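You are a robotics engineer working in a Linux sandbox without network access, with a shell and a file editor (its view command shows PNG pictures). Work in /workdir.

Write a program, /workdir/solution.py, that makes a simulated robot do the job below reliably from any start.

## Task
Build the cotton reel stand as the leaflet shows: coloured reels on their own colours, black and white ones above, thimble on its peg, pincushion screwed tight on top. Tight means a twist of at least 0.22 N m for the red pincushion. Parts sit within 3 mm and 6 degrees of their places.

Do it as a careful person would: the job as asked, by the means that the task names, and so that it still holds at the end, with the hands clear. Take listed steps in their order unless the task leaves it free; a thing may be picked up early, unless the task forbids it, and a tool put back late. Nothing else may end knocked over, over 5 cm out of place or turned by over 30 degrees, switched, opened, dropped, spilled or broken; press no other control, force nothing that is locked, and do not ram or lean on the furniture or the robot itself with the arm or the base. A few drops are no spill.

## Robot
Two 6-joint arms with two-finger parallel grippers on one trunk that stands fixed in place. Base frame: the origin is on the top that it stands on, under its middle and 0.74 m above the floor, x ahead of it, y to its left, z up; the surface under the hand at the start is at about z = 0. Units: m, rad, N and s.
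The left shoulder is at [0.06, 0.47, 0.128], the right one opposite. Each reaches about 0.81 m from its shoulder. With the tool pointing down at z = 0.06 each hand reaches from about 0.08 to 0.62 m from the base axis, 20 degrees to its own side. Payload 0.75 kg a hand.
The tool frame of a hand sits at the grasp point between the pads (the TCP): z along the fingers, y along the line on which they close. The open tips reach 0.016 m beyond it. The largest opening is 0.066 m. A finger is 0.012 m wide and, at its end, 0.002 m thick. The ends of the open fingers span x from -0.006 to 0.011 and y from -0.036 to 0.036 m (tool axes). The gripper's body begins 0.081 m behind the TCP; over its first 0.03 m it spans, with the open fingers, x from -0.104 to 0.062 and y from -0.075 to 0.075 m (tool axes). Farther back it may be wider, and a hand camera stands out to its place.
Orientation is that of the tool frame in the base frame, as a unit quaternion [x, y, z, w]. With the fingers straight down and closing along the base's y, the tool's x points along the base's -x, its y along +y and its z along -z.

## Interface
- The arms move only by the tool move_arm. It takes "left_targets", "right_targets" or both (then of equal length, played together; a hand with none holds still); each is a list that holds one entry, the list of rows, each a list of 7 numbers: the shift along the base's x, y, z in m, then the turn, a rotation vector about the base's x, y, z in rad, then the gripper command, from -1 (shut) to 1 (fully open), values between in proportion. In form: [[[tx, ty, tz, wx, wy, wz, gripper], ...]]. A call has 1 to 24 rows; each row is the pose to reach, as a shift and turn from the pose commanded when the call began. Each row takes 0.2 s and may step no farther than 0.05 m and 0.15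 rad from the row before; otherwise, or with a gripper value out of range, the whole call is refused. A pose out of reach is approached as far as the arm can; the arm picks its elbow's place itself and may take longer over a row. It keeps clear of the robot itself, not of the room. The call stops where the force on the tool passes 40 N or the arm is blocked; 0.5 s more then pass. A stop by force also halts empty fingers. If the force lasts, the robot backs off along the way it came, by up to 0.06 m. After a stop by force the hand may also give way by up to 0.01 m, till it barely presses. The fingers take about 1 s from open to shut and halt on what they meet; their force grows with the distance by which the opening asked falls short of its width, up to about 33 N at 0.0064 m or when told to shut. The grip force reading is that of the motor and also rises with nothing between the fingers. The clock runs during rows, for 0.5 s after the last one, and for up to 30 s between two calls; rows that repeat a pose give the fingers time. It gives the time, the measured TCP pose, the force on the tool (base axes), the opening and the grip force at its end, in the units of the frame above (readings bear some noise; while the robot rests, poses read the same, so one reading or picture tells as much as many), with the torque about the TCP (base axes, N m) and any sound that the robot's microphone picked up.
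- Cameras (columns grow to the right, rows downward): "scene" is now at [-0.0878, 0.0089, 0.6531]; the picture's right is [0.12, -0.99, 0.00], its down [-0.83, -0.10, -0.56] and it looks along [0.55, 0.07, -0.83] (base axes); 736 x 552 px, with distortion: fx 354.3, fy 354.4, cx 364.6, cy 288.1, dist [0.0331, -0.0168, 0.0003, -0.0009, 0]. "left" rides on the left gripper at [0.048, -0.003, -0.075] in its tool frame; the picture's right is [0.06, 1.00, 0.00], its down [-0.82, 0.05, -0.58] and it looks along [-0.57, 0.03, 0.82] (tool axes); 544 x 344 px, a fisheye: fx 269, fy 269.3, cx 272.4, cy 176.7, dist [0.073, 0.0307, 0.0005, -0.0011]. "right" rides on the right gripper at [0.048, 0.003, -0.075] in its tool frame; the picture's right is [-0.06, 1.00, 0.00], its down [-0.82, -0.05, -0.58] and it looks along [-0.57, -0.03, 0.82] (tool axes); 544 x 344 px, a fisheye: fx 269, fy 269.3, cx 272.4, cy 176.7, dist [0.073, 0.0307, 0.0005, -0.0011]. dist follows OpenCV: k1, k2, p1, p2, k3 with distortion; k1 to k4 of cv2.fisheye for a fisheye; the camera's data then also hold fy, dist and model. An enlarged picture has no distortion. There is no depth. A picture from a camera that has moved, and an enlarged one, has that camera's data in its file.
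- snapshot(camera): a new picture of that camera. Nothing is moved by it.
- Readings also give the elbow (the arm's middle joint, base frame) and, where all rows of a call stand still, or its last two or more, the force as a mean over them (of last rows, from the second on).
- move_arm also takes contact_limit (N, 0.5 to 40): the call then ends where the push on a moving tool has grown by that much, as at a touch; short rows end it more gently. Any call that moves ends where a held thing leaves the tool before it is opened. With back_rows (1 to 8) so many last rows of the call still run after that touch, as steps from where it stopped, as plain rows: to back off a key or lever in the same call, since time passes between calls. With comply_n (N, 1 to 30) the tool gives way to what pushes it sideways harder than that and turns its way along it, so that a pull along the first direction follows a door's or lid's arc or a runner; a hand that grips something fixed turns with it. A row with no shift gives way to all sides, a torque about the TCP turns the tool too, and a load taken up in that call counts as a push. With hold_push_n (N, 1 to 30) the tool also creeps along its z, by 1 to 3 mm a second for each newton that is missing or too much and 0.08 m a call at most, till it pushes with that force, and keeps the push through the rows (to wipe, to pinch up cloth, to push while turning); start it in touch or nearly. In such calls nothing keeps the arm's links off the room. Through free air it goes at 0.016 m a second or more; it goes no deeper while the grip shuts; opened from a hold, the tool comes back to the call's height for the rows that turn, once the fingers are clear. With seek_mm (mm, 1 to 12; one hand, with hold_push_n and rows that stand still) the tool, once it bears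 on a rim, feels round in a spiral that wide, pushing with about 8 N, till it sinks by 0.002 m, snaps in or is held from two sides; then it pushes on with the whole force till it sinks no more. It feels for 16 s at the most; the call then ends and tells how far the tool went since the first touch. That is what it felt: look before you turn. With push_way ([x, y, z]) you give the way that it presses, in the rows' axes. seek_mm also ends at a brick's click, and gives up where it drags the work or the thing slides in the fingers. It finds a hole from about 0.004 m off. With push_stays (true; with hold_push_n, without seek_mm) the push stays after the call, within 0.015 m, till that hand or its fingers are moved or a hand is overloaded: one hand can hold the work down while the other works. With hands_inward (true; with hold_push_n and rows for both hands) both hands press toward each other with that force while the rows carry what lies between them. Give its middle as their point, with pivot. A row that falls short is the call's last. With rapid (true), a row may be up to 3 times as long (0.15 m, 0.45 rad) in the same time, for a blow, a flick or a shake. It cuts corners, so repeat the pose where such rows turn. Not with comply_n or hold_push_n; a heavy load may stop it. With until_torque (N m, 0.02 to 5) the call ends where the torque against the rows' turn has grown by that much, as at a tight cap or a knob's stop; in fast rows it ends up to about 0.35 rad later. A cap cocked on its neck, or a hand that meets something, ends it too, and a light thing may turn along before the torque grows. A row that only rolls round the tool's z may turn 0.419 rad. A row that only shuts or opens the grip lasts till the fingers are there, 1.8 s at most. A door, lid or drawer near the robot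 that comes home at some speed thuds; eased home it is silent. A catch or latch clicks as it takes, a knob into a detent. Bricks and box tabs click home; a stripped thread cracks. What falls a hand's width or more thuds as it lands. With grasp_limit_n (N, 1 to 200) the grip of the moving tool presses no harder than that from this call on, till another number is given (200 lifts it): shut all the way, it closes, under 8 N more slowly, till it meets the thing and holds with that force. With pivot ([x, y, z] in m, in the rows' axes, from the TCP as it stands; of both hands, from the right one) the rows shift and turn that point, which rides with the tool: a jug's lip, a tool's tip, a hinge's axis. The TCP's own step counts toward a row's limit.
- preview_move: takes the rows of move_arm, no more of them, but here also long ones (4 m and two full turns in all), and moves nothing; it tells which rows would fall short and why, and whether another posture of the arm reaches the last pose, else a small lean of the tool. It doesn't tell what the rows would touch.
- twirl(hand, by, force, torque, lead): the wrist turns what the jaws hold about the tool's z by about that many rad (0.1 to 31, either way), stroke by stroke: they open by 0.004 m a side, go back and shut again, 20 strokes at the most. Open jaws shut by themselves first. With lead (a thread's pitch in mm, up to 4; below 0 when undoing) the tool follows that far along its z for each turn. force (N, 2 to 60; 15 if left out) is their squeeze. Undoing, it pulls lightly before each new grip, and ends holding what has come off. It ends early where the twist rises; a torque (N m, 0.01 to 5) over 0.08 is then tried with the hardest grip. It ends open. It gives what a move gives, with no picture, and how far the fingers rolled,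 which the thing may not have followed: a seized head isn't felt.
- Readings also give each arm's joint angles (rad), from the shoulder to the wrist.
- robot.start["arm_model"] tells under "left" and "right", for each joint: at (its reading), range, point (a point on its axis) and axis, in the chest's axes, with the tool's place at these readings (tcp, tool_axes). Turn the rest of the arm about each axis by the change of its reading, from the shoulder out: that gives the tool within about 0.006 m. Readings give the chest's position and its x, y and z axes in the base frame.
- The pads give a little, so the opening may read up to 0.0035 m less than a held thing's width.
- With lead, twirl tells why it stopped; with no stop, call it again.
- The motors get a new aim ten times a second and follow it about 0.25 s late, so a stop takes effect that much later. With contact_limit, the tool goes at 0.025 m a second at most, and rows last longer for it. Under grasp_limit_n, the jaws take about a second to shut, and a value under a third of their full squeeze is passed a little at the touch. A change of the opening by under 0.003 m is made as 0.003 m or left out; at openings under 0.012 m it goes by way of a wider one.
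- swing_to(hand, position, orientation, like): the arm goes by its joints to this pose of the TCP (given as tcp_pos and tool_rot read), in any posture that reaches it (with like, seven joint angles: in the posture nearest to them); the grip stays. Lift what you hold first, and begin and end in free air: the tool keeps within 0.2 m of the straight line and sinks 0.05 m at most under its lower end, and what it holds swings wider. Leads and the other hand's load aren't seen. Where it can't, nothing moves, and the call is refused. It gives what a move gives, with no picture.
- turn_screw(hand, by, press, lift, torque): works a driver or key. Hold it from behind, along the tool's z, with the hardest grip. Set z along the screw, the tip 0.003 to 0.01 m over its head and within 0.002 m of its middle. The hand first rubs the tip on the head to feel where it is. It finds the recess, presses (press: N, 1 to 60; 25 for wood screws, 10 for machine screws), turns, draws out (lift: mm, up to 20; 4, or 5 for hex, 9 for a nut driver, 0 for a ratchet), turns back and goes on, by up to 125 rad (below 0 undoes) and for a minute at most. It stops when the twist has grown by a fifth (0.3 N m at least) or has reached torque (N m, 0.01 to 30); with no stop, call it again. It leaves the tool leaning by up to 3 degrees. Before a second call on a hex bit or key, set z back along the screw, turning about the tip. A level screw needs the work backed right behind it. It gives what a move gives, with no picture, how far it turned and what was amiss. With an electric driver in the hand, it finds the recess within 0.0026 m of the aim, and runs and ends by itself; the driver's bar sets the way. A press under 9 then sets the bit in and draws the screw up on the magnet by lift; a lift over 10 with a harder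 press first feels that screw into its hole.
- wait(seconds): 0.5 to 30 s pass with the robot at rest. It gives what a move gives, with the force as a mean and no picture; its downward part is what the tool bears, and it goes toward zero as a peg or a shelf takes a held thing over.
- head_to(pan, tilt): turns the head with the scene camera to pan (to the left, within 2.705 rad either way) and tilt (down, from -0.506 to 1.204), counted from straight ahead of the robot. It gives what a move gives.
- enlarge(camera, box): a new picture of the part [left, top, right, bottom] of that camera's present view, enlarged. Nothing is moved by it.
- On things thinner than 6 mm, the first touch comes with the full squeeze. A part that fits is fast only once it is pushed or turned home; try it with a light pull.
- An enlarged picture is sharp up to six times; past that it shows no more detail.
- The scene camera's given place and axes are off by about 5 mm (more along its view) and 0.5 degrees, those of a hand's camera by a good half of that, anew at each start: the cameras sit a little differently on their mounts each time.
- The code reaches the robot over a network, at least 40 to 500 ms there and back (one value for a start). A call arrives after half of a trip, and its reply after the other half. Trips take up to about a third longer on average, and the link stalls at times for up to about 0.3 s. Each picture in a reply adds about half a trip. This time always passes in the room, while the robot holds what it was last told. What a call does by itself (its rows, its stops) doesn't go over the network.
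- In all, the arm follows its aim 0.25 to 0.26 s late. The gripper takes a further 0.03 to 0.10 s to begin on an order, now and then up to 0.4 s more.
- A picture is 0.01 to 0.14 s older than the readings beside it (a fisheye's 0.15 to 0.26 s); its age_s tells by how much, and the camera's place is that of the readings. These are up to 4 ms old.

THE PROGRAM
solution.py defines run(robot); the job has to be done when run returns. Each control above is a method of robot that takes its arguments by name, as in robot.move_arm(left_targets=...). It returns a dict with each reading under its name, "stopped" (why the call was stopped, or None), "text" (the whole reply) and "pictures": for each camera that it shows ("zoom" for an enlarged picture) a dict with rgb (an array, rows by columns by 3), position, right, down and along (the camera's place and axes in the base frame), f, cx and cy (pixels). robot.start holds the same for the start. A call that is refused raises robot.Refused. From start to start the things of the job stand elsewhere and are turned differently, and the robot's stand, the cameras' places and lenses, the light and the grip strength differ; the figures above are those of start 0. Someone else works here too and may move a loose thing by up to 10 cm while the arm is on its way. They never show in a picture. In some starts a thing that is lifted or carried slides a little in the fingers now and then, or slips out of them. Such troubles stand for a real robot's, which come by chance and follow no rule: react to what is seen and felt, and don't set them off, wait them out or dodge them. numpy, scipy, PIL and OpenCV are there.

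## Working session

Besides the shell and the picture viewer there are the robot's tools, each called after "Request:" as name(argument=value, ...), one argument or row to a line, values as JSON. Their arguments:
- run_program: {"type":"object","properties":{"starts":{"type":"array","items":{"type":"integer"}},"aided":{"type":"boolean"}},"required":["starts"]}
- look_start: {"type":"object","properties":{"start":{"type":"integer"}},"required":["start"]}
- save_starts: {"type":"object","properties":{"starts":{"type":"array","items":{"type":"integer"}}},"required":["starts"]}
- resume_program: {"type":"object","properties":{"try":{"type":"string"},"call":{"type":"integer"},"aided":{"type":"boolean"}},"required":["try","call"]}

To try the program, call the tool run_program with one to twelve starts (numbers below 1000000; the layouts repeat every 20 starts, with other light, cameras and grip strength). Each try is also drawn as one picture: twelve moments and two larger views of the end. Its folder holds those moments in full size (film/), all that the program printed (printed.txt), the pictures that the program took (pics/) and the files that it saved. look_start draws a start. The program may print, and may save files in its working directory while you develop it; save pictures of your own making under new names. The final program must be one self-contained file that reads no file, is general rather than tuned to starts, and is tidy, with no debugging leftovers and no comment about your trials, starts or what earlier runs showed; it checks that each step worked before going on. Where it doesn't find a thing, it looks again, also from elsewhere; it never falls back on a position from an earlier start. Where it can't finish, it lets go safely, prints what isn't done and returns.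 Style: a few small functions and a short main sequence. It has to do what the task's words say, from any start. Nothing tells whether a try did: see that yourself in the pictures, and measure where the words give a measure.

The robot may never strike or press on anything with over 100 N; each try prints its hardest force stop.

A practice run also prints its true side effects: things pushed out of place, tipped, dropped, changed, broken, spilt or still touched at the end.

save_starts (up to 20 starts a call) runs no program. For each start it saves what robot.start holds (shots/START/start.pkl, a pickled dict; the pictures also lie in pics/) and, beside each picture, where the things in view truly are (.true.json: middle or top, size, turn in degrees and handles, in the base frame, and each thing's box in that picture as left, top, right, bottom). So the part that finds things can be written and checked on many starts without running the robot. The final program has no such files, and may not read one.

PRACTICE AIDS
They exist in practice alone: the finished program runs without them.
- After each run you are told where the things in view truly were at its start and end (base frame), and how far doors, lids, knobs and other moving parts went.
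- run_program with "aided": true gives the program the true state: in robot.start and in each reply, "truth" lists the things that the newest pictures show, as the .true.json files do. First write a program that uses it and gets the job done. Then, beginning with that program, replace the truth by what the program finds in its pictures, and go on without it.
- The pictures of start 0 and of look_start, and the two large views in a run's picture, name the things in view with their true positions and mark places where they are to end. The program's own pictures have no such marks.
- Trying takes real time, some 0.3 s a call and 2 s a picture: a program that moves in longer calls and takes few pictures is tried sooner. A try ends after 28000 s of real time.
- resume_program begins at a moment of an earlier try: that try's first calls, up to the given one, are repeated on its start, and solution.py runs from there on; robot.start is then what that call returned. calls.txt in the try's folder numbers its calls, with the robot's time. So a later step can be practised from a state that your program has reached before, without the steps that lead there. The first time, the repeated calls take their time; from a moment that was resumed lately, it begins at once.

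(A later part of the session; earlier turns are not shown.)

```bash
cd /workdir && cat dev/kin.py dev/parts.py dev/arm.py
```

```text
from vis import *


# ---------------------------------------------------------------- kinematics

JOINTS = [0, 1, 3, 4, 5, 6]


def cross_matrix(v):
    return np.array([[0, -v[2], v[1]], [v[2], 0, -v[0]], [-v[1], v[0], 0]])


class Chain:
    """An arm's kinematics, from the robot's own model."""

    def __init__(self, start, hand):
        model, chest = start['arm_model'][hand], np.array(start['chest position'])
        self.home = np.array(model['at'])[JOINTS]
        self.limits = np.array(model['range'])[JOINTS]
        self.points = np.array(model['point'])[JOINTS] + chest
        self.axes = unit(np.array(model['axis'])[JOINTS])
        self.tool = pose(model['tcp'] + chest, Rotation.from_matrix(np.transpose(model['tool_axes'])).as_matrix())
        upright, (_, self.shoulder, elbow, _, wrist, _), axes = self.links(np.zeros(6))
        self.lengths = np.linalg.norm([elbow - self.shoulder, wrist - elbow, upright[:3, 3] - wrist], axis=1)
        self.crook, self.sense = np.arctan2(*(elbow - self.shoulder)[::2]), np.sign(axes[0, 2])

    def links(self, q):
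        """The tool's pose, and each joint's place and axis."""
        R, shift, points, axes = np.eye(3), np.zeros(3), np.zeros((6, 3)), np.zeros((6, 3))
        for j, angle in enumerate(q - self.home):
            points[j], axes[j] = R @ self.points[j] + shift, R @ self.axes[j]
            R = R @ turned(self.axes[j] * angle)
            shift = points[j] - R @ self.points[j]
        return pose(shift, R) @ self.tool, points, axes

    def forward(self, q):
        return self.links(q)[0]

    def solve(self, T):
        """The joint angles, elbow up, that bring the tool to pose T or else nearest to it."""
        upper, fore, hand = self.lengths
        x, y, z = T[:3, 3] - hand * T[:3, 2] - self.shoulder
        bend = np.arccos(np.clip((x * x + y * y + z * z - upper ** 2 - fore ** 2) / (2 * upper * fore), -1, 1))
        lean = np.arctan2(np.hypot(x, y), z) - np.arctan2(fore * np.sin(bend), upper + fore * np.cos(bend))
        waist = np.arctan2(y, x)
        M = (turned(UP * waist) @ turned([0, lean + bend, 0])).T @ T[:3, :3]
        waist, roll, spin = self.sense * np.array([waist, np.arctan2(M[1, 2], M[0, 2]), np.arctan2(M[2, 1], -M[2, 0])])
        return np.array([waist, lean - self.crook, bend + self.crook, roll, np.arccos(np.clip(M[2, 2], -1, 1)), spin])

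    def jacobian(self, q, about=None):
        T, points, axes = self.links(q)
        return np.c_[np.cross(axes, (T[:3, 3] if about is None else about) - points), axes].T


class Calibration:
    """Kalman filter for the errors of a camera's mount and of the arm that carries it, if any."""

    def __init__(self, chain=None):
        self.chain = chain
        mount, joints, sag, base = [0.003] * 3 + [0.007] * 3, [0.02] * 3 + [0.05] * 3, [0.02] * 3, [0.008, 0.008, 0.001]
        self.cover = np.diag(np.square(mount + joints + sag + base if chain else [0.006] * 3 + [0.01] * 3))
        self.state = np.zeros(len(self.cover))

    def sag_terms(self, q):
        """How the hand's weight bends the shoulder, elbow and wrist."""
        T = self.chain.forward(q)
        return np.diag(self.chain.jacobian(q, apply(T, [0, 0, -0.15]))[2])[:, [1, 2, 4]]

    def offsets(self, q):
        return self.state[6:12] + self.sag_terms(q) @ self.state[12:15]

    def correction(self, q):
        """Turns a pose as it is read into the true one."""
        return pose(self.state[15:]) @ self.chain.forward(q + self.offsets(q)) @ inverse(self.chain.forward(q))

    def eye(self, view):
        eye = view.read @ pose(self.state[:3], self.state[3:6])
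        return self.correction(view.joints) @ eye if self.chain else eye

    def slopes(self, view, about):
        R, none = view.eye[:3, :3], np.zeros((3, 3))
        mount = np.block([[R, cross_matrix(view.eye[:3, 3] - about) @ R], [none, R]])
        if not self.chain:
            return mount
        J = self.chain.jacobian(view.joints + self.offsets(view.joints), about)
        return np.c_[mount, J, J @ self.sag_terms(view.joints), np.eye(6, 3)]

    def noise(self, view, about):
        lever = np.block([[np.eye(3), cross_matrix(view.eye[:3, 3] - about)], [np.zeros((3, 3)), np.eye(3)]])
        return lever @ np.diag(np.square([0.0003] * 3 + [0.001] * 3)) @ lever.T

    def update(self, view, seen, known, information):
        """Take in that a thing known to be at one pose was seen at another."""
        found, before, about = known @ inverse(seen) @ view.eye, self.state, known[:3, 3]
        noise = np.linalg.inv(information + 1e-2 * np.eye(6)) + self.noise(view, about)
        for _ in range(3):
            H = self.slopes(view, about)
            gain = self.cover @ H.T @ np.linalg.inv(H @ self.cover @ H.T + noise)
            miss = gap(found @ inverse(view.eye) @ known, known)
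            self.state = before + gain @ (miss + H @ (self.state - before))
            view.eye = self.eye(view)
        self.cover = self.cover - gain @ H @ self.cover
from kin import *


# ---------------------------------------------------------------- the kit

WOOD, RIM, PALE, PAPER = (165, 130, 85), (205, 165, 110), (215, 190, 135), (205, 200, 185)
MAHOGANY, CHERRY, HOLE, BRASS = (105, 58, 48), (155, 88, 48), (40, 22, 14), (120, 75, 25)
GOLD, SILVER, STEEL, CRIMSON, CUP = (225, 185, 80), (200, 200, 200), (135, 125, 118), (140, 30, 55), (95, 60, 30)
THREADS = {'yellow': (223, 195, 60), 'green': (80, 155, 65), 'teal': (58, 180, 165), 'blue': (62, 87, 177),
           'purple': (140, 77, 166), 'pink': (224, 152, 170), 'red': (210, 55, 57), 'orange': (223, 130, 60),
           'white': (227, 222, 215), 'black': (60, 58, 56)}
SPOTS = {colour: 0.074 * np.array([np.cos(k * np.pi / 4), np.sin(k * np.pi / 4)])
         for k, colour in enumerate(list(THREADS)[:8])}
TIER_PEGS = [(0.026, 0.026), (-0.026, 0.026), (-0.026, -0.026), (0.026, -0.026)]
THIMBLE_PEG = (0, -0.12)
FOOT_TOP, PEG_TOP, ROD_TOP = 0.022, 0.054, 0.174


class Kind(Shape):
    """A sort of thing. face: radius and height of its clearest circle; grip: the height at which it is held."""

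    def __init__(self, name, colour, radius, height, face=None, grip=0.0):
        super().__init__()
        self.name, self.colour, self.radius, self.height, self.face, self.grip = name, colour, radius, height, face, grip
        self.width, self.square = 2 * radius, False

    def coloured(self, r, z, spread):
        """Say where its colour shows best and how much that varies."""
        angle = np.arange(12) * np.pi / 6
        self.patch, self.colour_spread = np.c_[r * np.cos(angle), r * np.sin(angle), np.full(12, z)], spread


def make_foot():
    foot = Kind('foot', MAHOGANY, 0.1, PEG_TOP)
    for colour, at in SPOTS.items():
        foot.ring(0.0184, FOOT_TOP, THREADS[colour], MAHOGANY, at, 28)
        foot.side((0.003, 0.025), (0.003, 0.046), at=at, count=4)
        foot.solid(0.003, 0, PEG_TOP - 0.002, at)
    foot.side((0.003, 0.155), (0.003, 0.171), count=8)
    foot.solid(0.098, 0, FOOT_TOP - 0.0005)
    foot.solid(0.0056, 0, 0.149)
    foot.solid(0.003, 0, ROD_TOP)
    foot.solid(0.024, 0, 0.02, THIMBLE_PEG)
    foot.solid(0.006, 0, 0.038, THIMBLE_PEG)
    return foot


def make_reel(colour):
    label = np.array(THREADS[colour])
    reel = Kind(colour + ' reel', label, 0.016, 0.042, (0.0138, 0.042), 0.024)
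    reel.coloured(0.009, 0.042, 0.2)
    reel.ring(0.0138, 0.042, label, RIM)
    reel.ring(0.0158, 0.042, RIM, WOOD)
    reel.ring(0.0042, 0.042, RIM if colour == 'black' else HOLE, label, count=16)
    reel.ring(0.0158, 0.0388, RIM, 0.6 * label)
    reel.ring(0.015, 0.0032, 0.6 * label, RIM)
    reel.side((0.015, 0.007), (0.015, 0.034), 0.6 * label, WOOD, count=10)
    reel.solid(0.0158, 0.0388, 0.042)
    reel.solid(0.015, 0, 0.042)
    return reel


def make_pillar(name, height):
    pillar = Kind(name, MAHOGANY, 0.0135, height, (0.0062, height), height - 0.015)
    pillar.coloured(0.006, height / 3, 0.5)
    pillar.ring(0.00615, height, HOLE, MAHOGANY, count=24)
    pillar.ring(0.0134, height)
    pillar.ring(0.0134, 0, MAHOGANY, WOOD)
    for low, high in (((0.0134, 0.01), (0.0134, 0.09)), ((0.011, 0.3), (0.0131, 0.45)), ((0.0131, 0.47), (0.0131, 0.53)),
                      ((0.0131, 0.55), (0.011, 0.7)), ((0.0134, 0.91), (0.0134, 0.99))):
        pillar.side(np.multiply(low, (1, height)), np.multiply(high, (1, height)), MAHOGANY, WOOD, count=4)
    for r, low, high in ((0.0134, 0, 0.1), (0.0105, 0, 1), (0.0128, 0.42, 0.58), (0.0134, 0.9, 1)):
        pillar.solid(r, low * height, high * height)
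    return pillar


def make_tier():
    tier = Kind('tier', CHERRY, 0.056, 0.04, (0.0553, 0.0085), 0.021)
    tier.width, tier.square = 0.027, True
    tier.coloured(0.045, 0.008, 0.5)
    tier.ring(0.0553, 0.0085, count=60)
    tier.ring(0.0133, 0.0237, count=30)
    tier.side((0.0134, 0.01), (0.0134, 0.022), count=5)
    tier.solid(0.0133, 0, 0.0237)
    tier.solid(0.0555, 0, 0.008)
    corners = np.c_[np.sign(TIER_PEGS) * 0.00426, np.full(4, 0.024)]
    for at, a, b in zip(TIER_PEGS, corners, np.roll(corners, 1, axis=0)):
        tier.line(0.85 * a + 0.15 * b, 0.15 * a + 0.85 * b, unit(-(a + b) * [1, 1, 0]), HOLE, CHERRY, 5)
        tier.side((0.003, 0.011), (0.003, 0.034), BRASS, CHERRY, at)
        tier.solid(0.003, 0, 0.038, at)
    return tier


def make_washer():
    washer = Kind('washer', GOLD, 0.017, 0.01, (0.016, 0.01), 0.012)
    washer.coloured(0.01, 0.01, 0.5)
    washer.ring(0.0035, 0.01, HOLE, GOLD, count=24)
    washer.ring(0.016, 0.01, count=48)
    washer.ring(0.017, 0.001, BRASS, WOOD)
    washer.solid(0.017, 0.001, 0.009)
    return washer


def make_thimble():
    thimble = Kind('thimble', SILVER, 0.0095, 0.024, (0.006, 0.024), 0.015)
    thimble.width = 0.018
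    thimble.coloured(0.003, 0.024, 0.35)
    thimble.ring(0.006, 0.024, SILVER, STEEL)
    thimble.side((0.009, 0.005), (0.0082, 0.018), STEEL, WOOD, count=4)
    thimble.solid(0.0085, 0, 0.02)
    thimble.solid(0.006, 0, 0.024)
    return thimble


def make_cushion():
    cushion = Kind('pincushion', CRIMSON, 0.024, 0.042, (0.024, 0.024), 0.017)
    cushion.coloured(0.012, 0.034, 0.3)
    cushion.ring(0.024, 0.02, CRIMSON, CUP, count=48)
    cushion.ring(0.024, 0.009, CUP, WOOD)
    cushion.side((0.024, 0.011), (0.024, 0.018), CUP, WOOD, count=3)
    angles = np.linspace(0.1, 1.2, 10)
    dome = np.c_[0.024 * np.cos(angles), 0.02 + 0.022 * np.sin(angles)]
    for low, high in zip(dome, dome[1:]):
        cushion.side(low, (low + high) / 2, CRIMSON, WOOD, count=2)
        cushion.solid(high[0] - 0.001, 0.02, high[1])
    cushion.solid(0.024, 0.009, 0.02)
    cushion.solid(0.012, 0, 0.01)
    return cushion


def make_leaflet():
    leaflet = Kind('leaflet', PAPER, 0.1, 0.26)
    corners = np.array([[0, 0.211, 0.003], [0, -0.211, 0.003], [0.152, -0.211, 0.264], [0.152, 0.211, 0.264]])
    for a, b in zip(corners, np.roll(corners, 1, axis=0)):
        leaflet.line(a, b, unit(corners.mean(axis=0) - (a + b) / 2), PAPER, WOOD, 30)
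    for z in np.arange(0.03, 0.28, 0.035):
        for y in np.linspace(-0.18, 0.18, 10):
            leaflet.solid(0.04, 0, z, (0.58 * z + 0.03, y))
    return leaflet


FOOT, LEAFLET, TIER, WASHER = make_foot(), make_leaflet(), make_tier(), make_washer()
THIMBLE, CUSHION = make_thimble(), make_cushion()
LONG_PILLAR, SHORT_PILLAR = make_pillar('long pillar', 0.068), make_pillar('short pillar', 0.04)
REELS = {colour: make_reel(colour) for colour in THREADS}


class Step:
    """A part's seat in the foot's frame, and the height of the tip of the peg or rod that it goes over."""

    def __init__(self, kind, at, height, tip):
        self.kind, self.seat, self.tip = kind, pose([*at, height]), tip


STEPS = [Step(THIMBLE, THIMBLE_PEG, 0.02, 0.038), Step(LONG_PILLAR, (0, 0), FOOT_TOP, ROD_TOP),
         *[Step(REELS[colour], at, FOOT_TOP, PEG_TOP) for colour, at in SPOTS.items()],
         Step(TIER, (0, 0), 0.09, ROD_TOP), Step(SHORT_PILLAR, (0, 0), 0.114, ROD_TOP),
         *[Step(REELS[colour], at, 0.098, 0.13) for colour, at in zip(['black', 'white'] * 2, TIER_PEGS)],
         Step(WASHER, (0, 0), 0.154, ROD_TOP), Step(CUSHION, (0, 0), 0.164, ROD_TOP)]
from survey import *


# ---------------------------------------------------------------- the arms

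WIDEST = 0.066
FINGER_CORNERS = np.array([[0.0105, -0.0005, 0.016], [-0.001, -0.0005, 0.016], [0.0105, 0.003, 0.016],
                           [-0.006, -0.001, -0.055], [0.02, 0.02, -0.034], [0, 0.03, -0.055], [0.022, 0.06, -0.04]])


class Trouble(Exception):
    """A step didn't go as planned."""


class Friction:
    """Kalman filter for how far each joint trails its aim: a bias, and some play against the way it last moved."""

    def __init__(self, chain):
        self.chain = chain
        play = np.array([0.0025, 0.011, 0.005, 0.0015, 0.0025, 0.0015])
        self.state, self.cover = np.r_[np.zeros(6), play], np.diag(np.r_[np.full(6, 0.015), 0.25 * play] ** 2)

    def slopes(self, q, way):
        reach = np.linalg.norm((self.chain.forward(q)[:3, 3] - self.chain.shoulder)[:2])
        return np.c_[np.eye(6), np.diag(way * [1, 0.2 + 1.9 * reach, 1, 1, 1, 1])]

    def lead(self, q, way):
        return self.slopes(q, way) @ self.state

    def update(self, start, q, way, lead, moved):
        spread = np.linalg.pinv(self.chain.jacobian(q)) * np.repeat([0.0004, 0.002], 3)
        wobble = spread @ spread.T * min(abs(q - start).max() / 0.01, 1)
        self.cover[:6, :6] += wobble + np.eye(6) * (0.0006 + 0.01 * min(abs(q - start).max(), 1)) ** 2
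        H, noise = self.slopes(q, way), wobble / 2 + np.diag(np.where(moved, 0.0007, 1) ** 2)
        gain = self.cover @ H.T @ np.linalg.inv(H @ self.cover @ H.T + noise)
        self.state = self.state + gain @ (lead - H @ self.state)
        self.cover = self.cover - gain @ H @ self.cover


class Arm:
    """Moves an arm in true poses, making up for its calibration and for the friction of its joints."""

    def __init__(self, robot, hand):
        self.robot, self.hand, self.chain = robot, hand, Chain(robot.start, hand)
        self.calibration = Calibration(self.chain)
        self.take(robot.start)
        self.aim, self.opening, self.parked = self.joints, WIDEST, False
        self.friction, self.way = Friction(self.chain), np.zeros(6)

    def take(self, reply):
        coarse = np.array(reply[self.hand + '_joint angles'])[JOINTS]
        miss = reply[self.hand + '_tcp_pos'] - self.chain.forward(coarse)[:3, 3]
        self.joints = coarse + np.linalg.pinv(self.chain.jacobian(coarse)[:3]) @ miss
        self.width, self.reply = reply[self.hand + '_gripper_width'], reply

    def tool(self, q=None):
        q = self.joints if q is None else q
        return self.calibration.correction(q) @ self.chain.forward(q)

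    def joints_for(self, T):
        q, ideal = self.posture(T), self.chain.solve(T)
        for _ in range(2):
            q = q + (ideal - self.chain.solve(self.tool(q)) + np.pi) % (2 * np.pi) - np.pi
        return q

    def posture(self, T):
        """A quick estimate of joints_for, good enough for planning."""
        state = self.calibration.state
        return self.chain.solve(pose(T[:3, 3] - state[15:], T[:3, :3])) - state[6:12]

    def allows(self, q):
        low, high = self.chain.limits.T
        return bool(np.all((q > np.maximum(low + 0.12, [-2.2, -2, 0.5, -2.2, 0.25, -4])) & (q < high - 0.1)) and q[3] < 2.2)

    def body(self, q, spheres):
        """The given spheres of the hand and some along the forearm, in the base frame, at a posture."""
        state = self.calibration.state
        T, points, _ = self.chain.links(q + state[6:12])
        middles = np.r_[apply(T, spheres[:, :3]), np.linspace(points[2], points[4], 8)] + state[15:]
        return np.c_[middles, np.r_[spheres[:, 3], np.full(8, 0.04)]]

    def send(self, aims, **options):
        """Play joint aims as rows; after a stop, the robot's aim is set anew where the arm is."""
        for first in range(0, len(aims), 20):
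            start, some = self.chain.forward(self.aim), aims[first:first + 20]
            rows = [[*gap(self.chain.forward(q), start).tolist(), 2 * self.opening / WIDEST - 1] for q in some]
            reply = self.robot.move_arm(**{self.hand + '_targets': [rows]}, **options)
            self.take(reply)
            self.aim = some[-1]
            if reply['stopped']:
                self.aim = self.joints + self.friction.lead(self.joints, self.way)
                raise Trouble(f"the {self.hand} arm was stopped: {reply['stopped']}")

    def follow(self, goals, pace=1.0, free=True):
        """Go through joint postures. In free air, learn how far each joint trails its aim."""
        aims, q, start, way = [self.aim], self.joints, self.joints, self.way
        for goal in goals:
            moves = abs(goal - q) > 0.0007
            way, q = np.where(moves, np.sign(goal - q), way), np.where(moves, goal, q)
            aim = np.where(moves, goal + self.friction.lead(goal, way), aims[-1])
            steps = [gap(self.chain.forward(a + (aim - aims[-1]) / 4), self.chain.forward(a))
                     for a in np.linspace(aims[-1], aim, 4, endpoint=False)]
            size = 4 * (np.linalg.norm(np.reshape(steps, (4, 2, 3)), axis=2) / [0.045, 0.135]).max() / pace
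            aims += list(np.linspace(aims[-1], aim, int(size) + 2)[1:])
        self.send(aims[1:] + aims[-1:])
        if free:
            self.friction.update(start, self.joints, way, self.aim - self.joints, q != start)
        self.way = way

    def line(self, T, step=0.02, free=True):
        """Go straight to pose T, gently at both ends."""
        start = self.tool()
        twist = gap(T, start)
        length = max(np.linalg.norm(twist[:3]), 0.2 * np.linalg.norm(twist[3:]), 1e-6)
        marks = np.linspace(0.001, length - 0.002, int(length / step) + 2) if length > 0.005 else []
        self.follow([self.joints_for(nudged(start, twist * s / length)) for s in [*marks, length]], free=free)

    def settle(self, T, point, within):
        """Shift sideways, by the light joints, till a point that rides with the tool is where pose T would have it."""
        for _ in range(4):
            now = apply(self.tool(), point)
            miss = (apply(T, point) - now)[:2]
            if np.linalg.norm(miss) < within:
                break
            share = np.array([0.4, 0, 0, 1, 1, 0])
            self.follow([self.joints + share * (np.linalg.pinv(self.chain.jacobian(self.joints, now)[:2] * share, 0.1) @ miss)])

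    def grip(self, opening, **options):
        self.opening = float(min(opening, WIDEST))
        self.send([self.aim], **options)

    def look(self):
        """A calibrated picture from the hand's camera, with the fingers masked."""
        view = View(self.robot.snapshot(camera=self.hand)['pictures'][self.hand])
        view.joints = self.joints
        view.eye = self.calibration.eye(view)
        for side in (-1, 1):
            corners = apply(self.tool(), (FINGER_CORNERS + [0, self.width / 2, 0]) * [1, side, 1])
            view.covers.append(cv2.convexHull(view.pixels(corners).astype(np.float32))[:, 0])
        return view


def pointing(position, yaw, pitch):
    """A tool pose with the fingers down, leaning by pitch so that they point toward yaw."""
    return pose(position, turned(UP * yaw) @ turned([0, np.pi - pitch, 0]))
```

```bash
cd /workdir && cat dev/survey.py dev/plan.py dev/devlog.py
```

```text
from parts import *


# ---------------------------------------------------------------- the table from above

MAP_STEP, MAP_CORNER, MAP_SIZE = 0.0008, np.array([0.8, 0.62]), (1550, 1130)


class Overview(View):
    """Enlargements of one camera, merged into the picture that it would take looking straight down."""

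    def __init__(self, tiles):
        place = np.array(tiles[0]['position'])
        cy, cx = (MAP_CORNER - place[:2]) / MAP_STEP
        picture = dict(position=place, right=[0, -1, 0], down=[-1, 0, 0], along=[0, 0, -1], f=place[2] / MAP_STEP,
                       cx=cx, cy=cy, rgb=np.zeros(MAP_SIZE[::-1] + (3,), np.uint8))
        corners = np.array([[0.2, -0.2, 0], [0.2, 0.2, 0], [0.5, 0.2, 0], [0.5, -0.2, 0]])
        goal = View(picture).pixels(corners).astype(np.float32)
        for tile in tiles:
            warp = cv2.getPerspectiveTransform(View(tile).pixels(corners).astype(np.float32), goal)
            cv2.warpPerspective(np.asarray(tile['rgb']), warp, MAP_SIZE, picture['rgb'], borderMode=cv2.BORDER_TRANSPARENT)
        super().__init__(picture)
        gain = WOOD / np.median(self.rgb[400:900:5, 300:1250:5], axis=(0, 1))
        self.rgb *= gain
        self.tones, self.ceiling = tone(self.rgb), 255 * gain
        gx, gy = (cv2.Sobel(self.tones, cv2.CV_32F, *order, scale=1 / 4) for order in ((1, 0), (0, 1)))
        xx, yy, xy = (gx * gx).sum(axis=2), (gy * gy).sum(axis=2), (gx * gy).sum(axis=2)
        self.grain = np.array([xx - yy, 2 * xy]) / (xx + yy + 0.06 ** 2)

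    def point(self, pixels, height=0.0):
        """Where the rays through these pixels meet a level plane."""
        d, eye = self.data, self.eye[:3, 3]
        rays = np.insert((np.asarray(pixels) + 0.5 - [d['cx'], d['cy']]) / d['f'], 2, 1, axis=-1) @ self.eye[:3, :3].T
        return eye + rays * (height - eye[2]) / rays[..., 2:]

    def in_pixels(self, length, height):
        return length * self.data['f'] / (self.eye[2, 3] - height)

    def circles(self, radius, height, count=40):
        """The middles of the clearest level circles of this size."""
        r = self.in_pixels(radius, height)
        y, x = np.mgrid[-int(r + 5):int(r + 6), -int(r + 5):int(r + 6)]
        ring, angle = np.exp(-0.5 * (np.hypot(x, y) - r) ** 2), 2 * np.arctan2(y, x)
        strength = sum(cv2.filter2D(grain, -1, ring * wave(angle)) for grain, wave in zip(self.grain, (np.cos, np.sin)))
        peaks = np.argwhere(strength == cv2.dilate(strength, np.ones((15, 15))))
        return self.point(peaks[np.argsort(-strength[tuple(peaks.T)])[:count], ::-1], height)

    def bare(self):
        """Where the picture shows only the table."""
        return np.linalg.norm(self.tones - tone(WOOD), axis=2) < 0.25


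def colour_miss(view, kind, T):
    """How far the colour that shows at pose T is from the kind's own, in any likely light; 1 is still usual."""
    seen = np.median(view.colours(view.pixels(apply(T, kind.patch))), axis=0)
    light, glare = np.mgrid[0.7:1.45:0.1, 0:50:10].reshape(2, -1, 1)
    expected = np.minimum(light * kind.colour + glare - 8, view.ceiling)
    unusual = 0.3 * abs(light - 1) + glare / 600
    return np.linalg.norm(np.c_[tone(expected) - tone(seen), unusual], axis=1).min() / kind.colour_spread


def find_foot(view):
    """The foot, by its ring of coloured spots."""
    small = cv2.resize(view.tones, None, fx=0.25, fy=0.25, interpolation=cv2.INTER_AREA)
    likes = {colour: cv2.GaussianBlur(np.exp(-np.sum((small - tone(THREADS[colour])) ** 2, axis=2) / 0.15), (0, 0), 3)
             for colour in SPOTS}
    best, guess, scale = -1, None, view.in_pixels(0.25, FOOT_TOP)
    for angle in np.radians(np.arange(0, 360, 6)):
        total = sum(np.roll(likes[colour], np.round(scale * turned(UP * angle)[:2, :2] @ at).astype(int), (0, 1))
                    for colour, at in SPOTS.items())
        _, peak, _, pixel = cv2.minMaxLoc(total)
        if peak > best:
            best, guess = peak, pose(view.point(np.multiply(pixel, 4) + 1.5, FOOT_TOP) * [1, 1, 0], UP * angle)
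    return locate(view, FOOT, guess, [0.01, 0.01, 0.01, 0.02, 0.02, 0.08], 0.012)


def find_leaflet(view):
    """The leaflet, by the near corners of a large patch of paper."""
    paper = ((view.rgb[..., 2] > 0.75 * view.rgb[..., 0]) & (view.rgb.min(axis=2) > 100)).astype(np.uint8)
    paper = cv2.morphologyEx(paper, cv2.MORPH_CLOSE, np.ones((9, 9)))
    cv2.fillPoly(paper, cv2.findContours(paper, cv2.RETR_EXTERNAL, cv2.CHAIN_APPROX_SIMPLE)[0], 1)
    paper = cv2.morphologyEx(paper, cv2.MORPH_OPEN, np.ones((55, 55)))
    fits = []
    for outline in cv2.findContours(paper, cv2.RETR_EXTERNAL, cv2.CHAIN_APPROX_SIMPLE)[0]:
        points = view.point(outline[:, 0])
        left, right = (points[np.argmax(points @ [-1, side, 0])] for side in (1, -1))
        guess = pose((left + right) / 2, UP * np.arctan2(right[0] - left[0], left[1] - right[1]))
        fits.append(locate(view, LEAFLET, guess, [0.02, 0.02, 0.002, 0.005, 0.005, 0.08], 0.04))
    T, score, _ = max(fits, key=lambda fit: fit[1], default=(None, 0, None))
    return [Thing(LEAFLET, T)] if score > 0.25 else []


def upright_fits(view, kind, middles, known):
    """Scores and poses of the kind standing under each of these circles."""
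    weight = np.diag(1 / np.square([0.005, 0.005, 0.001, 0.003, 0.003, 0.2]))
    for middle in middles:
        miss = colour_miss(view, kind, pose(middle * [1, 1, 0]))
        if miss < 2 and not any(other.hides(middle[None], view)[0] for other in known):
            for yaw in np.radians(range(0, 90, 15 if kind.square else 90)):
                guess = pose(middle * [1, 1, 0], UP * yaw)
                T, score, _ = refine(view, kind, guess, guess, weight, known, (3, 2, 1.5, 1.5, 1.5))
                yield score * np.exp(-0.3 * miss ** 2), T


def find_parts(view, kinds, known):
    """One thing for each of the kinds, as far as they stand on the table; each spot is given out once."""
    circles = {face: view.circles(*face) for face in {kind.face for kind in kinds}}
    fits = {kind: list(upright_fits(view, kind, circles[kind.face], known)) for kind in set(kinds)}
    spots, scores, poses = [], np.zeros((len(kinds), 500)), {}
    for row, kind in enumerate(kinds):
        for score, T in fits[kind]:
            spots.append(view.pixels(apply(T, UP * kind.face[1])))
            column = np.argmax(np.linalg.norm(np.array(spots) - spots[-1], axis=1) < 14) % 500
            if score > max(scores[row, column], 0.2):
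                scores[row, column], poses[row, column] = score, T
    return [Thing(kinds[pair[0]], poses[pair]) for pair in zip(*linear_sum_assignment(-scores)) if pair in poses]
from arm import *


# ---------------------------------------------------------------- planning

PAD = np.array([0.004, 0, 0.008])
ROOM_TO_GRIP, ROOM_TO_LET_GO = 0.016, 0.008


def hand_spheres(opening, load=None):
    """The hand, and a thing that it holds, as rows of x, y, z and radius in the tool frame."""
    rows = [[0.048, 0, -0.078, 0.02], [-0.05, 0, -0.11, 0.026], [-0.08, 0, -0.11, 0.026]]
    rows += [[0, 0, z, 0.042] for z in (-0.14, -0.17, -0.2)]
    rows += [[x, y, -0.102, 0.024] for x in (-0.012, 0.012) for y in np.linspace(-0.057, 0.057, 7)]
    for z in (0.013, 0.007, 0, -0.008, -0.018, -0.03, -0.045, -0.062):
        r, back, front = (np.interp(-z, [-0.016, 0.034, 0.055], sizes)
                          for sizes in ([0.0015, 0.01, 0.015], [-0.001, -0.005, -0.01], [0.0105, 0.02, 0.022]))
        rows += [[x, side * (opening / 2 + r), z, r] for x in (back + r, front - r) for side in (-1, 1)]
    if load:
        r, height = load.kind.radius, load.kind.height
        angle = np.arange(0, 2 * np.pi, 0.008 / r)
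        rims = [[f * r * np.cos(a), f * r * np.sin(a), z] for a in angle for f, z in ((1, 0), (0.5, 0), (1, height))]
        rows += [[*point, 0] for point in apply(load.pose, rims)]
    return np.array(rows)


def clearance(spheres, posts):
    """How far the spheres stay from the posts and the table."""
    aside = np.hypot(spheres[:, :1] - posts[:, 0], spheres[:, 1:2] - posts[:, 1]) - posts[:, 2]
    above = spheres[:, 2:3] - posts[:, 3]
    away = np.where((aside > 0) & (above > 0), np.hypot(aside, above), np.maximum(aside, above))
    return min((away.min(axis=1) - spheres[:, 3]).min(), 4 * (spheres[:, 2] - spheres[:, 3]).min())


def holding(kind, pitch):
    """The pose of a part in the tool frame when it is gripped at this pitch."""
    return pose(PAD) @ inverse(pointing(UP * kind.grip, 0, pitch))


def raised(T, height):
    return nudged(T, [0, 0, height, 0, 0, 0])


def backed_off(T, distance=0.075):
    return nudged(T, np.r_[distance * unit(UP - T[:3, 2]), 0, 0, 0])


def best_spin(arm, kind, place, held, posts, rise=None):
    """The merit and pose of the best of the part's equal turns at a place; rise is given for putting it down."""
    spheres = hand_spheres(kind.width + (ROOM_TO_LET_GO if rise else ROOM_TO_GRIP))
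    best = -np.inf, None
    for spin in np.radians(range(0, 360, 90 if kind.square else 15)):
        part = place @ pose(turn=UP * spin)
        T = part @ inverse(held)
        postures = [arm.posture(there) for there in (T, raised(T, rise) if rise else backed_off(T))]
        if all(map(arm.allows, postures)) and abs(postures[1] - postures[0]).max() < 1.2:
            room = min(clearance(arm.body(q, spheres), posts) for q in postures)
            q = postures[0]
            merit = min(room, 0.007) + 0.1 * min(room, 0.025) - 0.0015 * abs(q[3]) - 0.001 * abs(q[5])
            merit -= 0.006 * max(0.9 - postures[1][2], 0)
            if room > 0.002 and merit > best[0]:
                best = merit, part
    return best


def grips(arms, kind, place, posts, pitches, rise=None):
    """The merits of all arms and pitches with which a part can be taken from, or put on, a place."""
    options = {(arm, pitch): best_spin(arm, kind, place, holding(kind, np.radians(pitch)), posts, rise)[0]
               for arm in arms for pitch in pitches}
    return {key: merit - 0.0001 * abs(key[1] - pitches[0]) for key, merit in options.items() if merit > -np.inf}


def shared_grip(taking, putting):
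    """The best arm and pitch that serve for both, or None."""
    return max((key for key in taking if key in putting), key=lambda key: taking[key] + putting[key], default=None)


def lifted(arm, q, height, reach):
    """A posture with the tool at least that high and the wrist at most that far from the shoulder."""
    T = arm.tool(q)
    T[2, 3] = max(T[2, 3], height)
    wrist = apply(T, [0, 0, -arm.chain.lengths[2]]) - arm.chain.shoulder
    out, limit = np.hypot(*wrist[:2]), np.sqrt(max(reach ** 2 - wrist[2] ** 2, 0.02))
    T[:2, 3] += wrist[:2] * (np.clip(out, 0.14, limit) / out - 1)
    return arm.posture(T)


def route(arm, goal, posts, load=None, margin=0.02):
    """Postures that lead to the goal posture clear of everything, as low as that allows."""
    spheres, start, best = hand_spheres(arm.opening if load is None else arm.width, load), arm.joints, (-np.inf, None)
    ends = [arm.tool(q)[:3, 3] for q in (start, goal)]
    slack = [min(clearance(arm.body(q, spheres), posts) - 0.002, margin) for q in (start, goal)]
    for height, reach in [(h, r) for h in (0, 0.13, 0.17, 0.21, 0.25, 0.29, 0.33) for r in (0.585, 0.45, 0.35)]:
        first, last = (lifted(arm, q, height, 0.585) for q in (start, goal))
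        way = [first, lifted(arm, (first + last) / 2, height, reach), last, goal]
        if not all(map(arm.allows, way[:-1])):
            continue
        room = np.inf
        for a, b in zip([start] + way, way):
            for q in np.linspace(a, b, int(abs(b - a).max() / 0.05) + 2)[1:]:
                body = arm.body(q, spheres)
                near = min(s + 0.2 * np.linalg.norm(arm.tool(q)[:3, 3] - end) for s, end in zip(slack, ends))
                room = min(room, clearance(body, posts) - min(near, margin))
                if room < min(best[0], 0):
                    break
        if room >= 0:
            return way
        best = max(best, (room, way), key=lambda option: option[0])
    if best[0] < -0.6 * margin:
        raise Trouble(f'there is no clear way for the {arm.hand} arm')
    return best[1]
import time as _time # dev
_T0 = _time.time() # dev
_N = [0] # dev
def log(*a): # dev
    np.set_printoptions(precision=2, suppress=True, linewidth=250) # dev
    with open('log.txt', 'a') as f: print('%4d' % (_time.time() - _T0), *['%.2f' % x if isinstance(x, (float, np.floating)) else x for x in a], file=f) # dev
def mm(g): return np.r_[g[:3] * 1e3, np.degrees(g[3:])].round(1) # dev
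def keep(name, view, items): # dev
    import pickle # dev
    _N[0] += 1 # dev
    im = np.ascontiguousarray(np.asarray(view.data['rgb'])[:, :, ::-1]); k = 2 if im.shape[1] < 600 else 1 # dev
    im = cv2.resize(im, None, fx=k, fy=k, interpolation=cv2.INTER_CUBIC) # dev
    for shape, T, bl in items: # dev
        P, px, n, st, _ = visible_edges(view, shape, T, bl) # dev
        if len(px): # dev
            for p, o, g in zip(px, *edge_offsets(view, px, n, st, 1.5)): # dev
                cv2.circle(im, tuple(np.round(((p + .5) * k - .5) * 16).astype(int)), 20, (0, 255, 0) if g > .3 and abs(o) < 1.2 else (255, 0, 255) if g > .3 else (255, 120, 0), -1, cv2.LINE_AA, 4) # dev
    for h in view.covers: cv2.polylines(im, [np.round(np.clip(h, -5000, 5000) * k).astype(np.int32)], True, (0, 255, 255)) # dev
    cv2.imwrite('k%03d_%s.jpg' % (_N[0], name.replace(' ', '_')), im) # dev
    d = dict(view.data); d['rgb'] = cv2.imencode('.png', np.asarray(d['rgb']))[1] # dev
    pickle.dump((d, view.eye, view.covers, [(getattr(s, 'name', ''), T, [(b.kind.name, b.pose) for b in bl]) for s, T, bl in items]), open('k%03d.pkl' % _N[0], 'wb')) # dev
    return 'k%03d' % _N[0] # dev
```

```bash
cd /workdir && cat dev/cell.py dev/job.py
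```

```text
from plan import *
from devlog import *


# ---------------------------------------------------------------- what is known of the table

ROBOT_POSTS = np.array([[-0.02, 0, 0.06, 0.7], [0, 0, 0.06, 0.05]])


def flat(T, height=None):
    """The nearest upright pose."""
    yaw = np.arctan2(T[1, 0] - T[0, 1], T[0, 0] + T[1, 1])
    return pose([*T[:2, 3], T[2, 3] if height is None else height], UP * yaw)


class Cell:
    """The robot and the things before it: the stand as far as it is built, the loose parts and the rest."""

    def __init__(self, robot):
        self.robot, self.arms = robot, [Arm(robot, hand) for hand in ('left', 'right')]
        self.stand, self.loose, self.others = Thing(make_foot(), None), [], []
        self.scene, self.scene_error = None, None

    def things(self, without=None):
        return [thing for thing in [self.stand, *self.loose, *self.others] if thing is not without]

    def posts(self, without=None):
        bases = [[*arm.chain.shoulder[:2], r, top] for arm in self.arms for r, top in ((0.115, 0.02), (0.07, 0.17))]
        return np.vstack([ROBOT_POSTS, bases, *[thing.posts() for thing in self.things(without)]])

    def travel(self, arm, T, load=None, margin=0.02):
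        """Bring a hand to a pose, after parking the other one."""
        for other in self.arms:
            if other is not arm and not other.parked:
                self.park(other)
        arm.parked = False
        way = route(arm, arm.joints_for(T), self.posts(), load, margin)
        arm.follow(way[:-1] + [0.9 * way[-1] + 0.1 * way[-2], way[-1]])

    def park(self, arm):
        goal = arm.joints_for(pointing([0.3, arm.chain.shoulder[1], 0.28], 0, 0.25))
        known = self.stand.pose is not None
        arm.follow(route(arm, goal, self.posts()) if known else [lifted(arm, arm.joints, 0.26, 0.57), goal])
        arm.parked = True

    def overview(self):
        for arm in self.arms:
            if not arm.parked:
                self.park(arm)
        if self.scene is None:
            self.robot.head_to(pan=0, tilt=1.0)
            self.scene = View(self.robot.snapshot(camera='scene')['pictures']['scene'])
        width, height = self.scene.size
        return Overview([self.enlarge([left, top], [0.283 * width, 0.283 * height])
                         for top in np.linspace(0.235, 0.706, 3) * height for left in np.linspace(0, 0.717, 4) * width])

    def enlarge(self, corner, size):
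        box = np.round(np.r_[corner, np.add(corner, size)]).astype(int)
        return self.robot.enlarge(camera='scene', box=box.tolist())['pictures']['zoom']

    def survey(self, kinds):
        """Find the stand, the leaflet and the loose parts anew. The foot also calibrates the scene camera."""
        view = self.overview()
        if self.scene_error is None:
            T, score, _ = find_foot(view)
            if score < 0.4:
                raise Trouble('the foot was not found')
            self.stand.pose = flat(T, 0)
            self.scene_error = self.stand.pose @ inverse(T)
        view.eye = self.scene_error @ view.read
        self.others = find_leaflet(view)
        self.loose = find_parts(view, kinds, [self.stand, *self.others])
        self.map = view
        log('survey', len(self.loose), 'of', len(kinds), 'foot', mm(gap(self.stand.pose, pose())), keep('map', view, [(t.kind, t.pose, []) for t in self.things()])) # dev

    def watch_stand(self, arm=None, load=None):
        """Follow small moves of the stand with the scene camera."""
        size = self.scene.size / 4.5
        middle = self.scene.pixels(apply(self.stand.pose, [0, 0, 0.04]))
        view = View(self.enlarge(np.clip(middle - size / 2, 0, self.scene.size - size), size))
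        view.eye = self.scene_error @ view.read
        if arm:
            body = arm.body(arm.joints, hand_spheres(arm.width, load))
            for part in (body[:-8], np.r_[body[5:6], body[-8:]]):
                corners = part[:, None, :3] + (part[:, None, 3:] + 0.002) * np.r_[np.eye(3), -np.eye(3)] * 1.2
                view.covers.append(cv2.convexHull(view.pixels(corners.reshape(-1, 3)).astype(np.float32))[:, 0])
        T, score, _ = locate(view, self.stand.kind, self.stand.pose, [0.005, 0.005, 1e-4, 1e-4, 1e-4, 0.05], 0.012)
        log(' watch', score, mm(gap(T, self.stand.pose)), keep('watch', view, [(self.stand.kind, T, [])])) # dev
        if score < 0.25:
            raise Trouble('the stand is not where it was')
        self.stand.pose = flat(T, 0)

    def calibrate(self, arm):
        """Look at the foot from several sides to learn where the hand and its camera truly are."""
        foot, calibration = self.stand.pose, arm.calibration
        azimuth, good = np.arctan2(*(foot[:2, 3] - arm.chain.shoulder[:2])[::-1]), 0
        for yaw, pitch in np.radians([(0, 15), (55, 5), (35, 30), (0, 35), (-35, 30), (-55, 5), (0, 0), (0, 20)]):
            T = self.viewpoint(arm, azimuth + yaw, pitch, 0.05 if good < 2 else 0.025)
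            if T is None:
                continue
            self.travel(arm, T, margin=0.04 if good < 2 else 0.02)
            view = arm.look()
            H = calibration.slopes(view, foot[:3, 3])
            spread = np.sqrt(np.diag(H @ calibration.cover @ H.T)) + 0.002
            T, score, information = locate(view, FOOT, foot, spread, min(2.5 * spread[:3].max(), 0.06), self.loose)
            log(' cal', arm.hand, score, mm(gap(T, foot)), keep('cal', view, [(FOOT, T, self.loose)])) # dev
            if score > 0.45:
                calibration.update(view, T, foot, information)
                good += 1
        log(' state', calibration.state * 1e3) # dev
        if good < 3:
            raise Trouble(f'the {arm.hand} hand does not see the foot')

    def viewpoint(self, arm, yaw, pitch, room):
        """The nearest safe pose, turned like this, from which the hand's camera sees the foot."""
        ray = pointing([0, 0, 0], yaw, pitch + 0.38)[:3, 2]
        for distance in np.arange(0.21, 0.45, 0.015):
            T = pointing(self.stand.pose[:3, 3] - distance * ray, yaw, pitch) @ pose([-0.048, 0, 0.075])
            q = arm.posture(T)
            if arm.allows(q) and clearance(arm.body(q, hand_spheres(WIDEST)), self.posts()) > room:
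                return T

    def free_spots(self, thing):
        """Upright poses on bare table with room round them, the nearest to both arms first."""
        grid = np.mgrid[0.1:0.5:0.02, -0.3:0.31:0.02].reshape(2, -1).T
        posts = self.posts(thing)
        room = (np.linalg.norm(grid[:, None] - posts[:, :2], axis=2) - posts[:, 2]).min(axis=1) - thing.kind.radius
        reach = np.max([np.linalg.norm(grid - arm.chain.shoulder[:2], axis=1) for arm in self.arms], axis=0)
        order = np.argsort(np.maximum(reach, 0.52) - 2 * np.minimum(room, 0.07))
        return [pose([*grid[i], 0]) for i in order if room[i] > 0.025]
from cell import *


# ---------------------------------------------------------------- handling the parts

HOVER = 0.015


def pitches_for(kind):
    return [0, 4, 8] if kind is CUSHION else [20, 10, 0, 28, 36, 44]


def pick(cell, arm, thing, pitch):
    """Take a part from the table. Gives it as a thing in the tool frame."""
    kind, held = thing.kind, holding(thing.kind, np.radians(pitch))
    place = best_spin(arm, kind, thing.pose, held, cell.posts())[1]
    arm.opening = min(kind.width + ROOM_TO_GRIP, WIDEST)
    cell.travel(arm, backed_off(place @ inverse(held)))
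    view = arm.look()
    spread = [0.005, 0.005, 0.0012, 0.005, 0.005, 0.05 if kind.square else 1e-4]
    T, score, _ = locate(view, kind, place, spread, 0.012, cell.things(thing))
    log('pick', kind.name, arm.hand, pitch, score, mm(gap(T, place)), keep('pick ' + kind.name, view, [(kind, T, cell.things(thing))])) # dev
    if score < 0.25:
        raise Trouble(f'the {kind.name} is not where it was')
    thing.pose = flat(T)
    goal = thing.pose @ inverse(held)
    arm.line(backed_off(goal, 0.012))
    arm.line(goal)
    arm.settle(goal, 0.0012)
    log('  at', mm(gap(arm.tool(), goal))) # dev
    arm.grip(0, grasp_limit_n=15)
    log('  width', arm.width * 1e3, arm.reply[arm.hand + '_finger_force']) # dev
    if abs(arm.width + 0.002 - kind.width) > 0.005:
        raise Trouble(f'the {kind.name} was not gripped')
    load = Thing(kind, inverse(arm.tool()) @ thing.pose)
    load.pose[1, 3] -= apply(load.pose, UP * kind.grip)[1]
    cell.loose.remove(thing)
    arm.line(backed_off(goal))
    return load


def check_load(arm, view, load):
    """See how the part sits in the fingers."""
    expected = arm.tool() @ load.pose
    spread = [0.002, 0.002, 0.002, 0.03, 0.03, 0.03 if load.kind.square else 1e-3]
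    T, score, information = locate(view, load.kind, expected, spread, 0.006)
    new = inverse(arm.tool()) @ T
    log('  load', score, mm(gap(new, load.pose)), 'sd', mm(np.sqrt(np.diag(np.linalg.inv(information + np.diag(1 / np.square(spread))))))) # dev
    if score < 0.2:
        raise Trouble(f'the {load.kind.name} is not in the hand')
    load.pose = new
    return Thing(load.kind, T)


def put_on(cell, arm, load, step):
    """Bring the held part over its peg and lower it onto its seat."""
    kind, rise = load.kind, step.tip - step.seat[2, 3]
    place = best_spin(arm, kind, cell.stand.pose @ step.seat, load.pose, cell.posts(), rise + HOVER)[1]
    seat = inverse(cell.stand.pose) @ place
    cell.travel(arm, raised(place @ inverse(load.pose), rise + HOVER), load)
    for attempt in range(4):
        cell.watch_stand(arm, load)
        view = arm.look()
        held = check_load(arm, view, load)
        spread = [0.001, 0.001, 0.0007, 0.002, 0.002, 0.01]
        stand, score, _ = locate(view, cell.stand.kind, cell.stand.pose, spread, 0.002, [held])
        log('  stand', score, mm(gap(stand @ seat, cell.stand.pose @ seat)), keep('put ' + kind.name, view, [(kind, held.pose, []), (cell.stand.kind, stand, [held])])) # dev
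        goal = flat((stand if score > 0.25 else cell.stand.pose) @ seat) @ inverse(load.pose)
        arm.line(raised(goal, rise + 0.008))
        arm.line(raised(goal, rise + 0.003))
        arm.settle(raised(goal, rise + 0.003))
        log('  over', mm(gap(arm.tool(), raised(goal, rise + 0.003))), np.array(arm.reply[arm.hand + '_force'])) # dev
        if kind is CUSHION:
            return goal
        depth = min(0.009, rise)
        arm.line(raised(goal, rise - depth), 0.004, free=False)
        lag = gap(arm.tool(), raised(goal, rise - depth))
        log('  enter', mm(lag), np.array(arm.reply[arm.hand + '_force'])) # dev
        if lag[2] < 0.004:
            arm.line(raised(goal, -0.0005), 0.008, free=False)
            lag = gap(arm.tool(), goal)
            log('  seat', mm(lag), np.array(arm.reply[arm.hand + '_force'])) # dev
            return goal
        arm.line(raised(goal, rise + HOVER))
    raise Trouble(f'the {kind.name} does not go on')


def let_go(arm, kind, rise):
    arm.grip(arm.width + 0.002 + ROOM_TO_LET_GO)
    arm.line(raised(arm.tool(), rise), 0.012)


def put_down(cell, arm, load, spot):
    """Stand the held part on the table."""
    place = best_spin(arm, load.kind, spot, load.pose, cell.posts(), 0.06)[1]
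    cell.travel(arm, raised(place @ inverse(load.pose), 0.06), load)
    check_load(arm, arm.look(), load)
    arm.line(raised(place @ inverse(load.pose), 0.006))
    arm.line(raised(place @ inverse(load.pose), -0.001), free=False)
    cell.loose.append(Thing(load.kind, flat(arm.tool() @ load.pose, 0)))
    let_go(arm, load.kind, 0.06)


def fetch(cell, step):
    """Get the step's part into a hand that can put it on, by way of a free spot if need be."""
    kind, pitches = step.kind, pitches_for(step.kind)
    rise = step.tip - step.seat[2, 3] + HOVER
    putting = grips(cell.arms, kind, cell.stand.pose @ step.seat, cell.posts(), pitches, rise)
    for _ in range(3):
        choices = [(grips(cell.arms, kind, thing.pose, cell.posts(), [*pitches, 20, 28, 36]), thing)
                   for thing in cell.loose if thing.kind is kind]
        if not choices:
            raise Trouble(f'no {kind.name} was found')
        taking, thing = max(choices, key=lambda choice: shared_grip(choice[0], putting) is not None)
        grip = shared_grip(taking, putting)
        log('plan', kind.name, {(a.hand[0], p): round(m * 1e3) for (a, p), m in taking.items()}, {(a.hand[0], p): round(m * 1e3) for (a, p), m in putting.items()}) # dev
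        if grip:
            return grip[0], pick(cell, grip[0], thing, grip[1])
        for spot in cell.free_spots(thing)[:12]:
            first = shared_grip(taking, grips(cell.arms, kind, spot, cell.posts(thing), [*pitches, 20, 28, 36], 0.06))
            posts = np.r_[cell.posts(thing), Thing(kind, spot).posts()]
            if first and shared_grip(grips(cell.arms, kind, spot, posts, pitches), putting):
                put_down(cell, first[0], pick(cell, first[0], thing, first[1]), spot)
                break
        else:
            break
    raise Trouble(f'the {kind.name} cannot be brought to its place')


def fit_part(cell, step):
    arm, load = fetch(cell, step)
    goal = put_on(cell, arm, load, step)
    if step.kind is CUSHION:
        return screw(cell, arm, load, goal)
    let_go(arm, step.kind, step.tip - step.seat[2, 3] + HOVER)
    view = arm.look()
    expected = goal @ load.pose
    T, score, _ = locate(view, step.kind, expected, [0.002, 0.002, 0.002, 0.01, 0.01, 0.05 if step.kind.square else 1e-3], 0.005)
    log('  check', score, mm(gap(T, expected)), keep('check ' + step.kind.name, view, [(step.kind, T, [])])) # dev
    seat = step.seat.copy()
    if step.kind.square:
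        seat[:3, :3] = flat(inverse(cell.stand.pose) @ T)[:3, :3]
    cell.stand.kind.include(step.kind, seat)


def screw(cell, arm, load, goal):
    log('screw')


def run(robot):
    cell = Cell(robot)
    try:
        cell.survey([step.kind for step in STEPS])
        for arm in cell.arms:
            cell.calibrate(arm)
        for step in STEPS:
            fit_part(cell, step)
    except Trouble as trouble:
        log('TROUBLE', trouble) # dev
        print(trouble)
```

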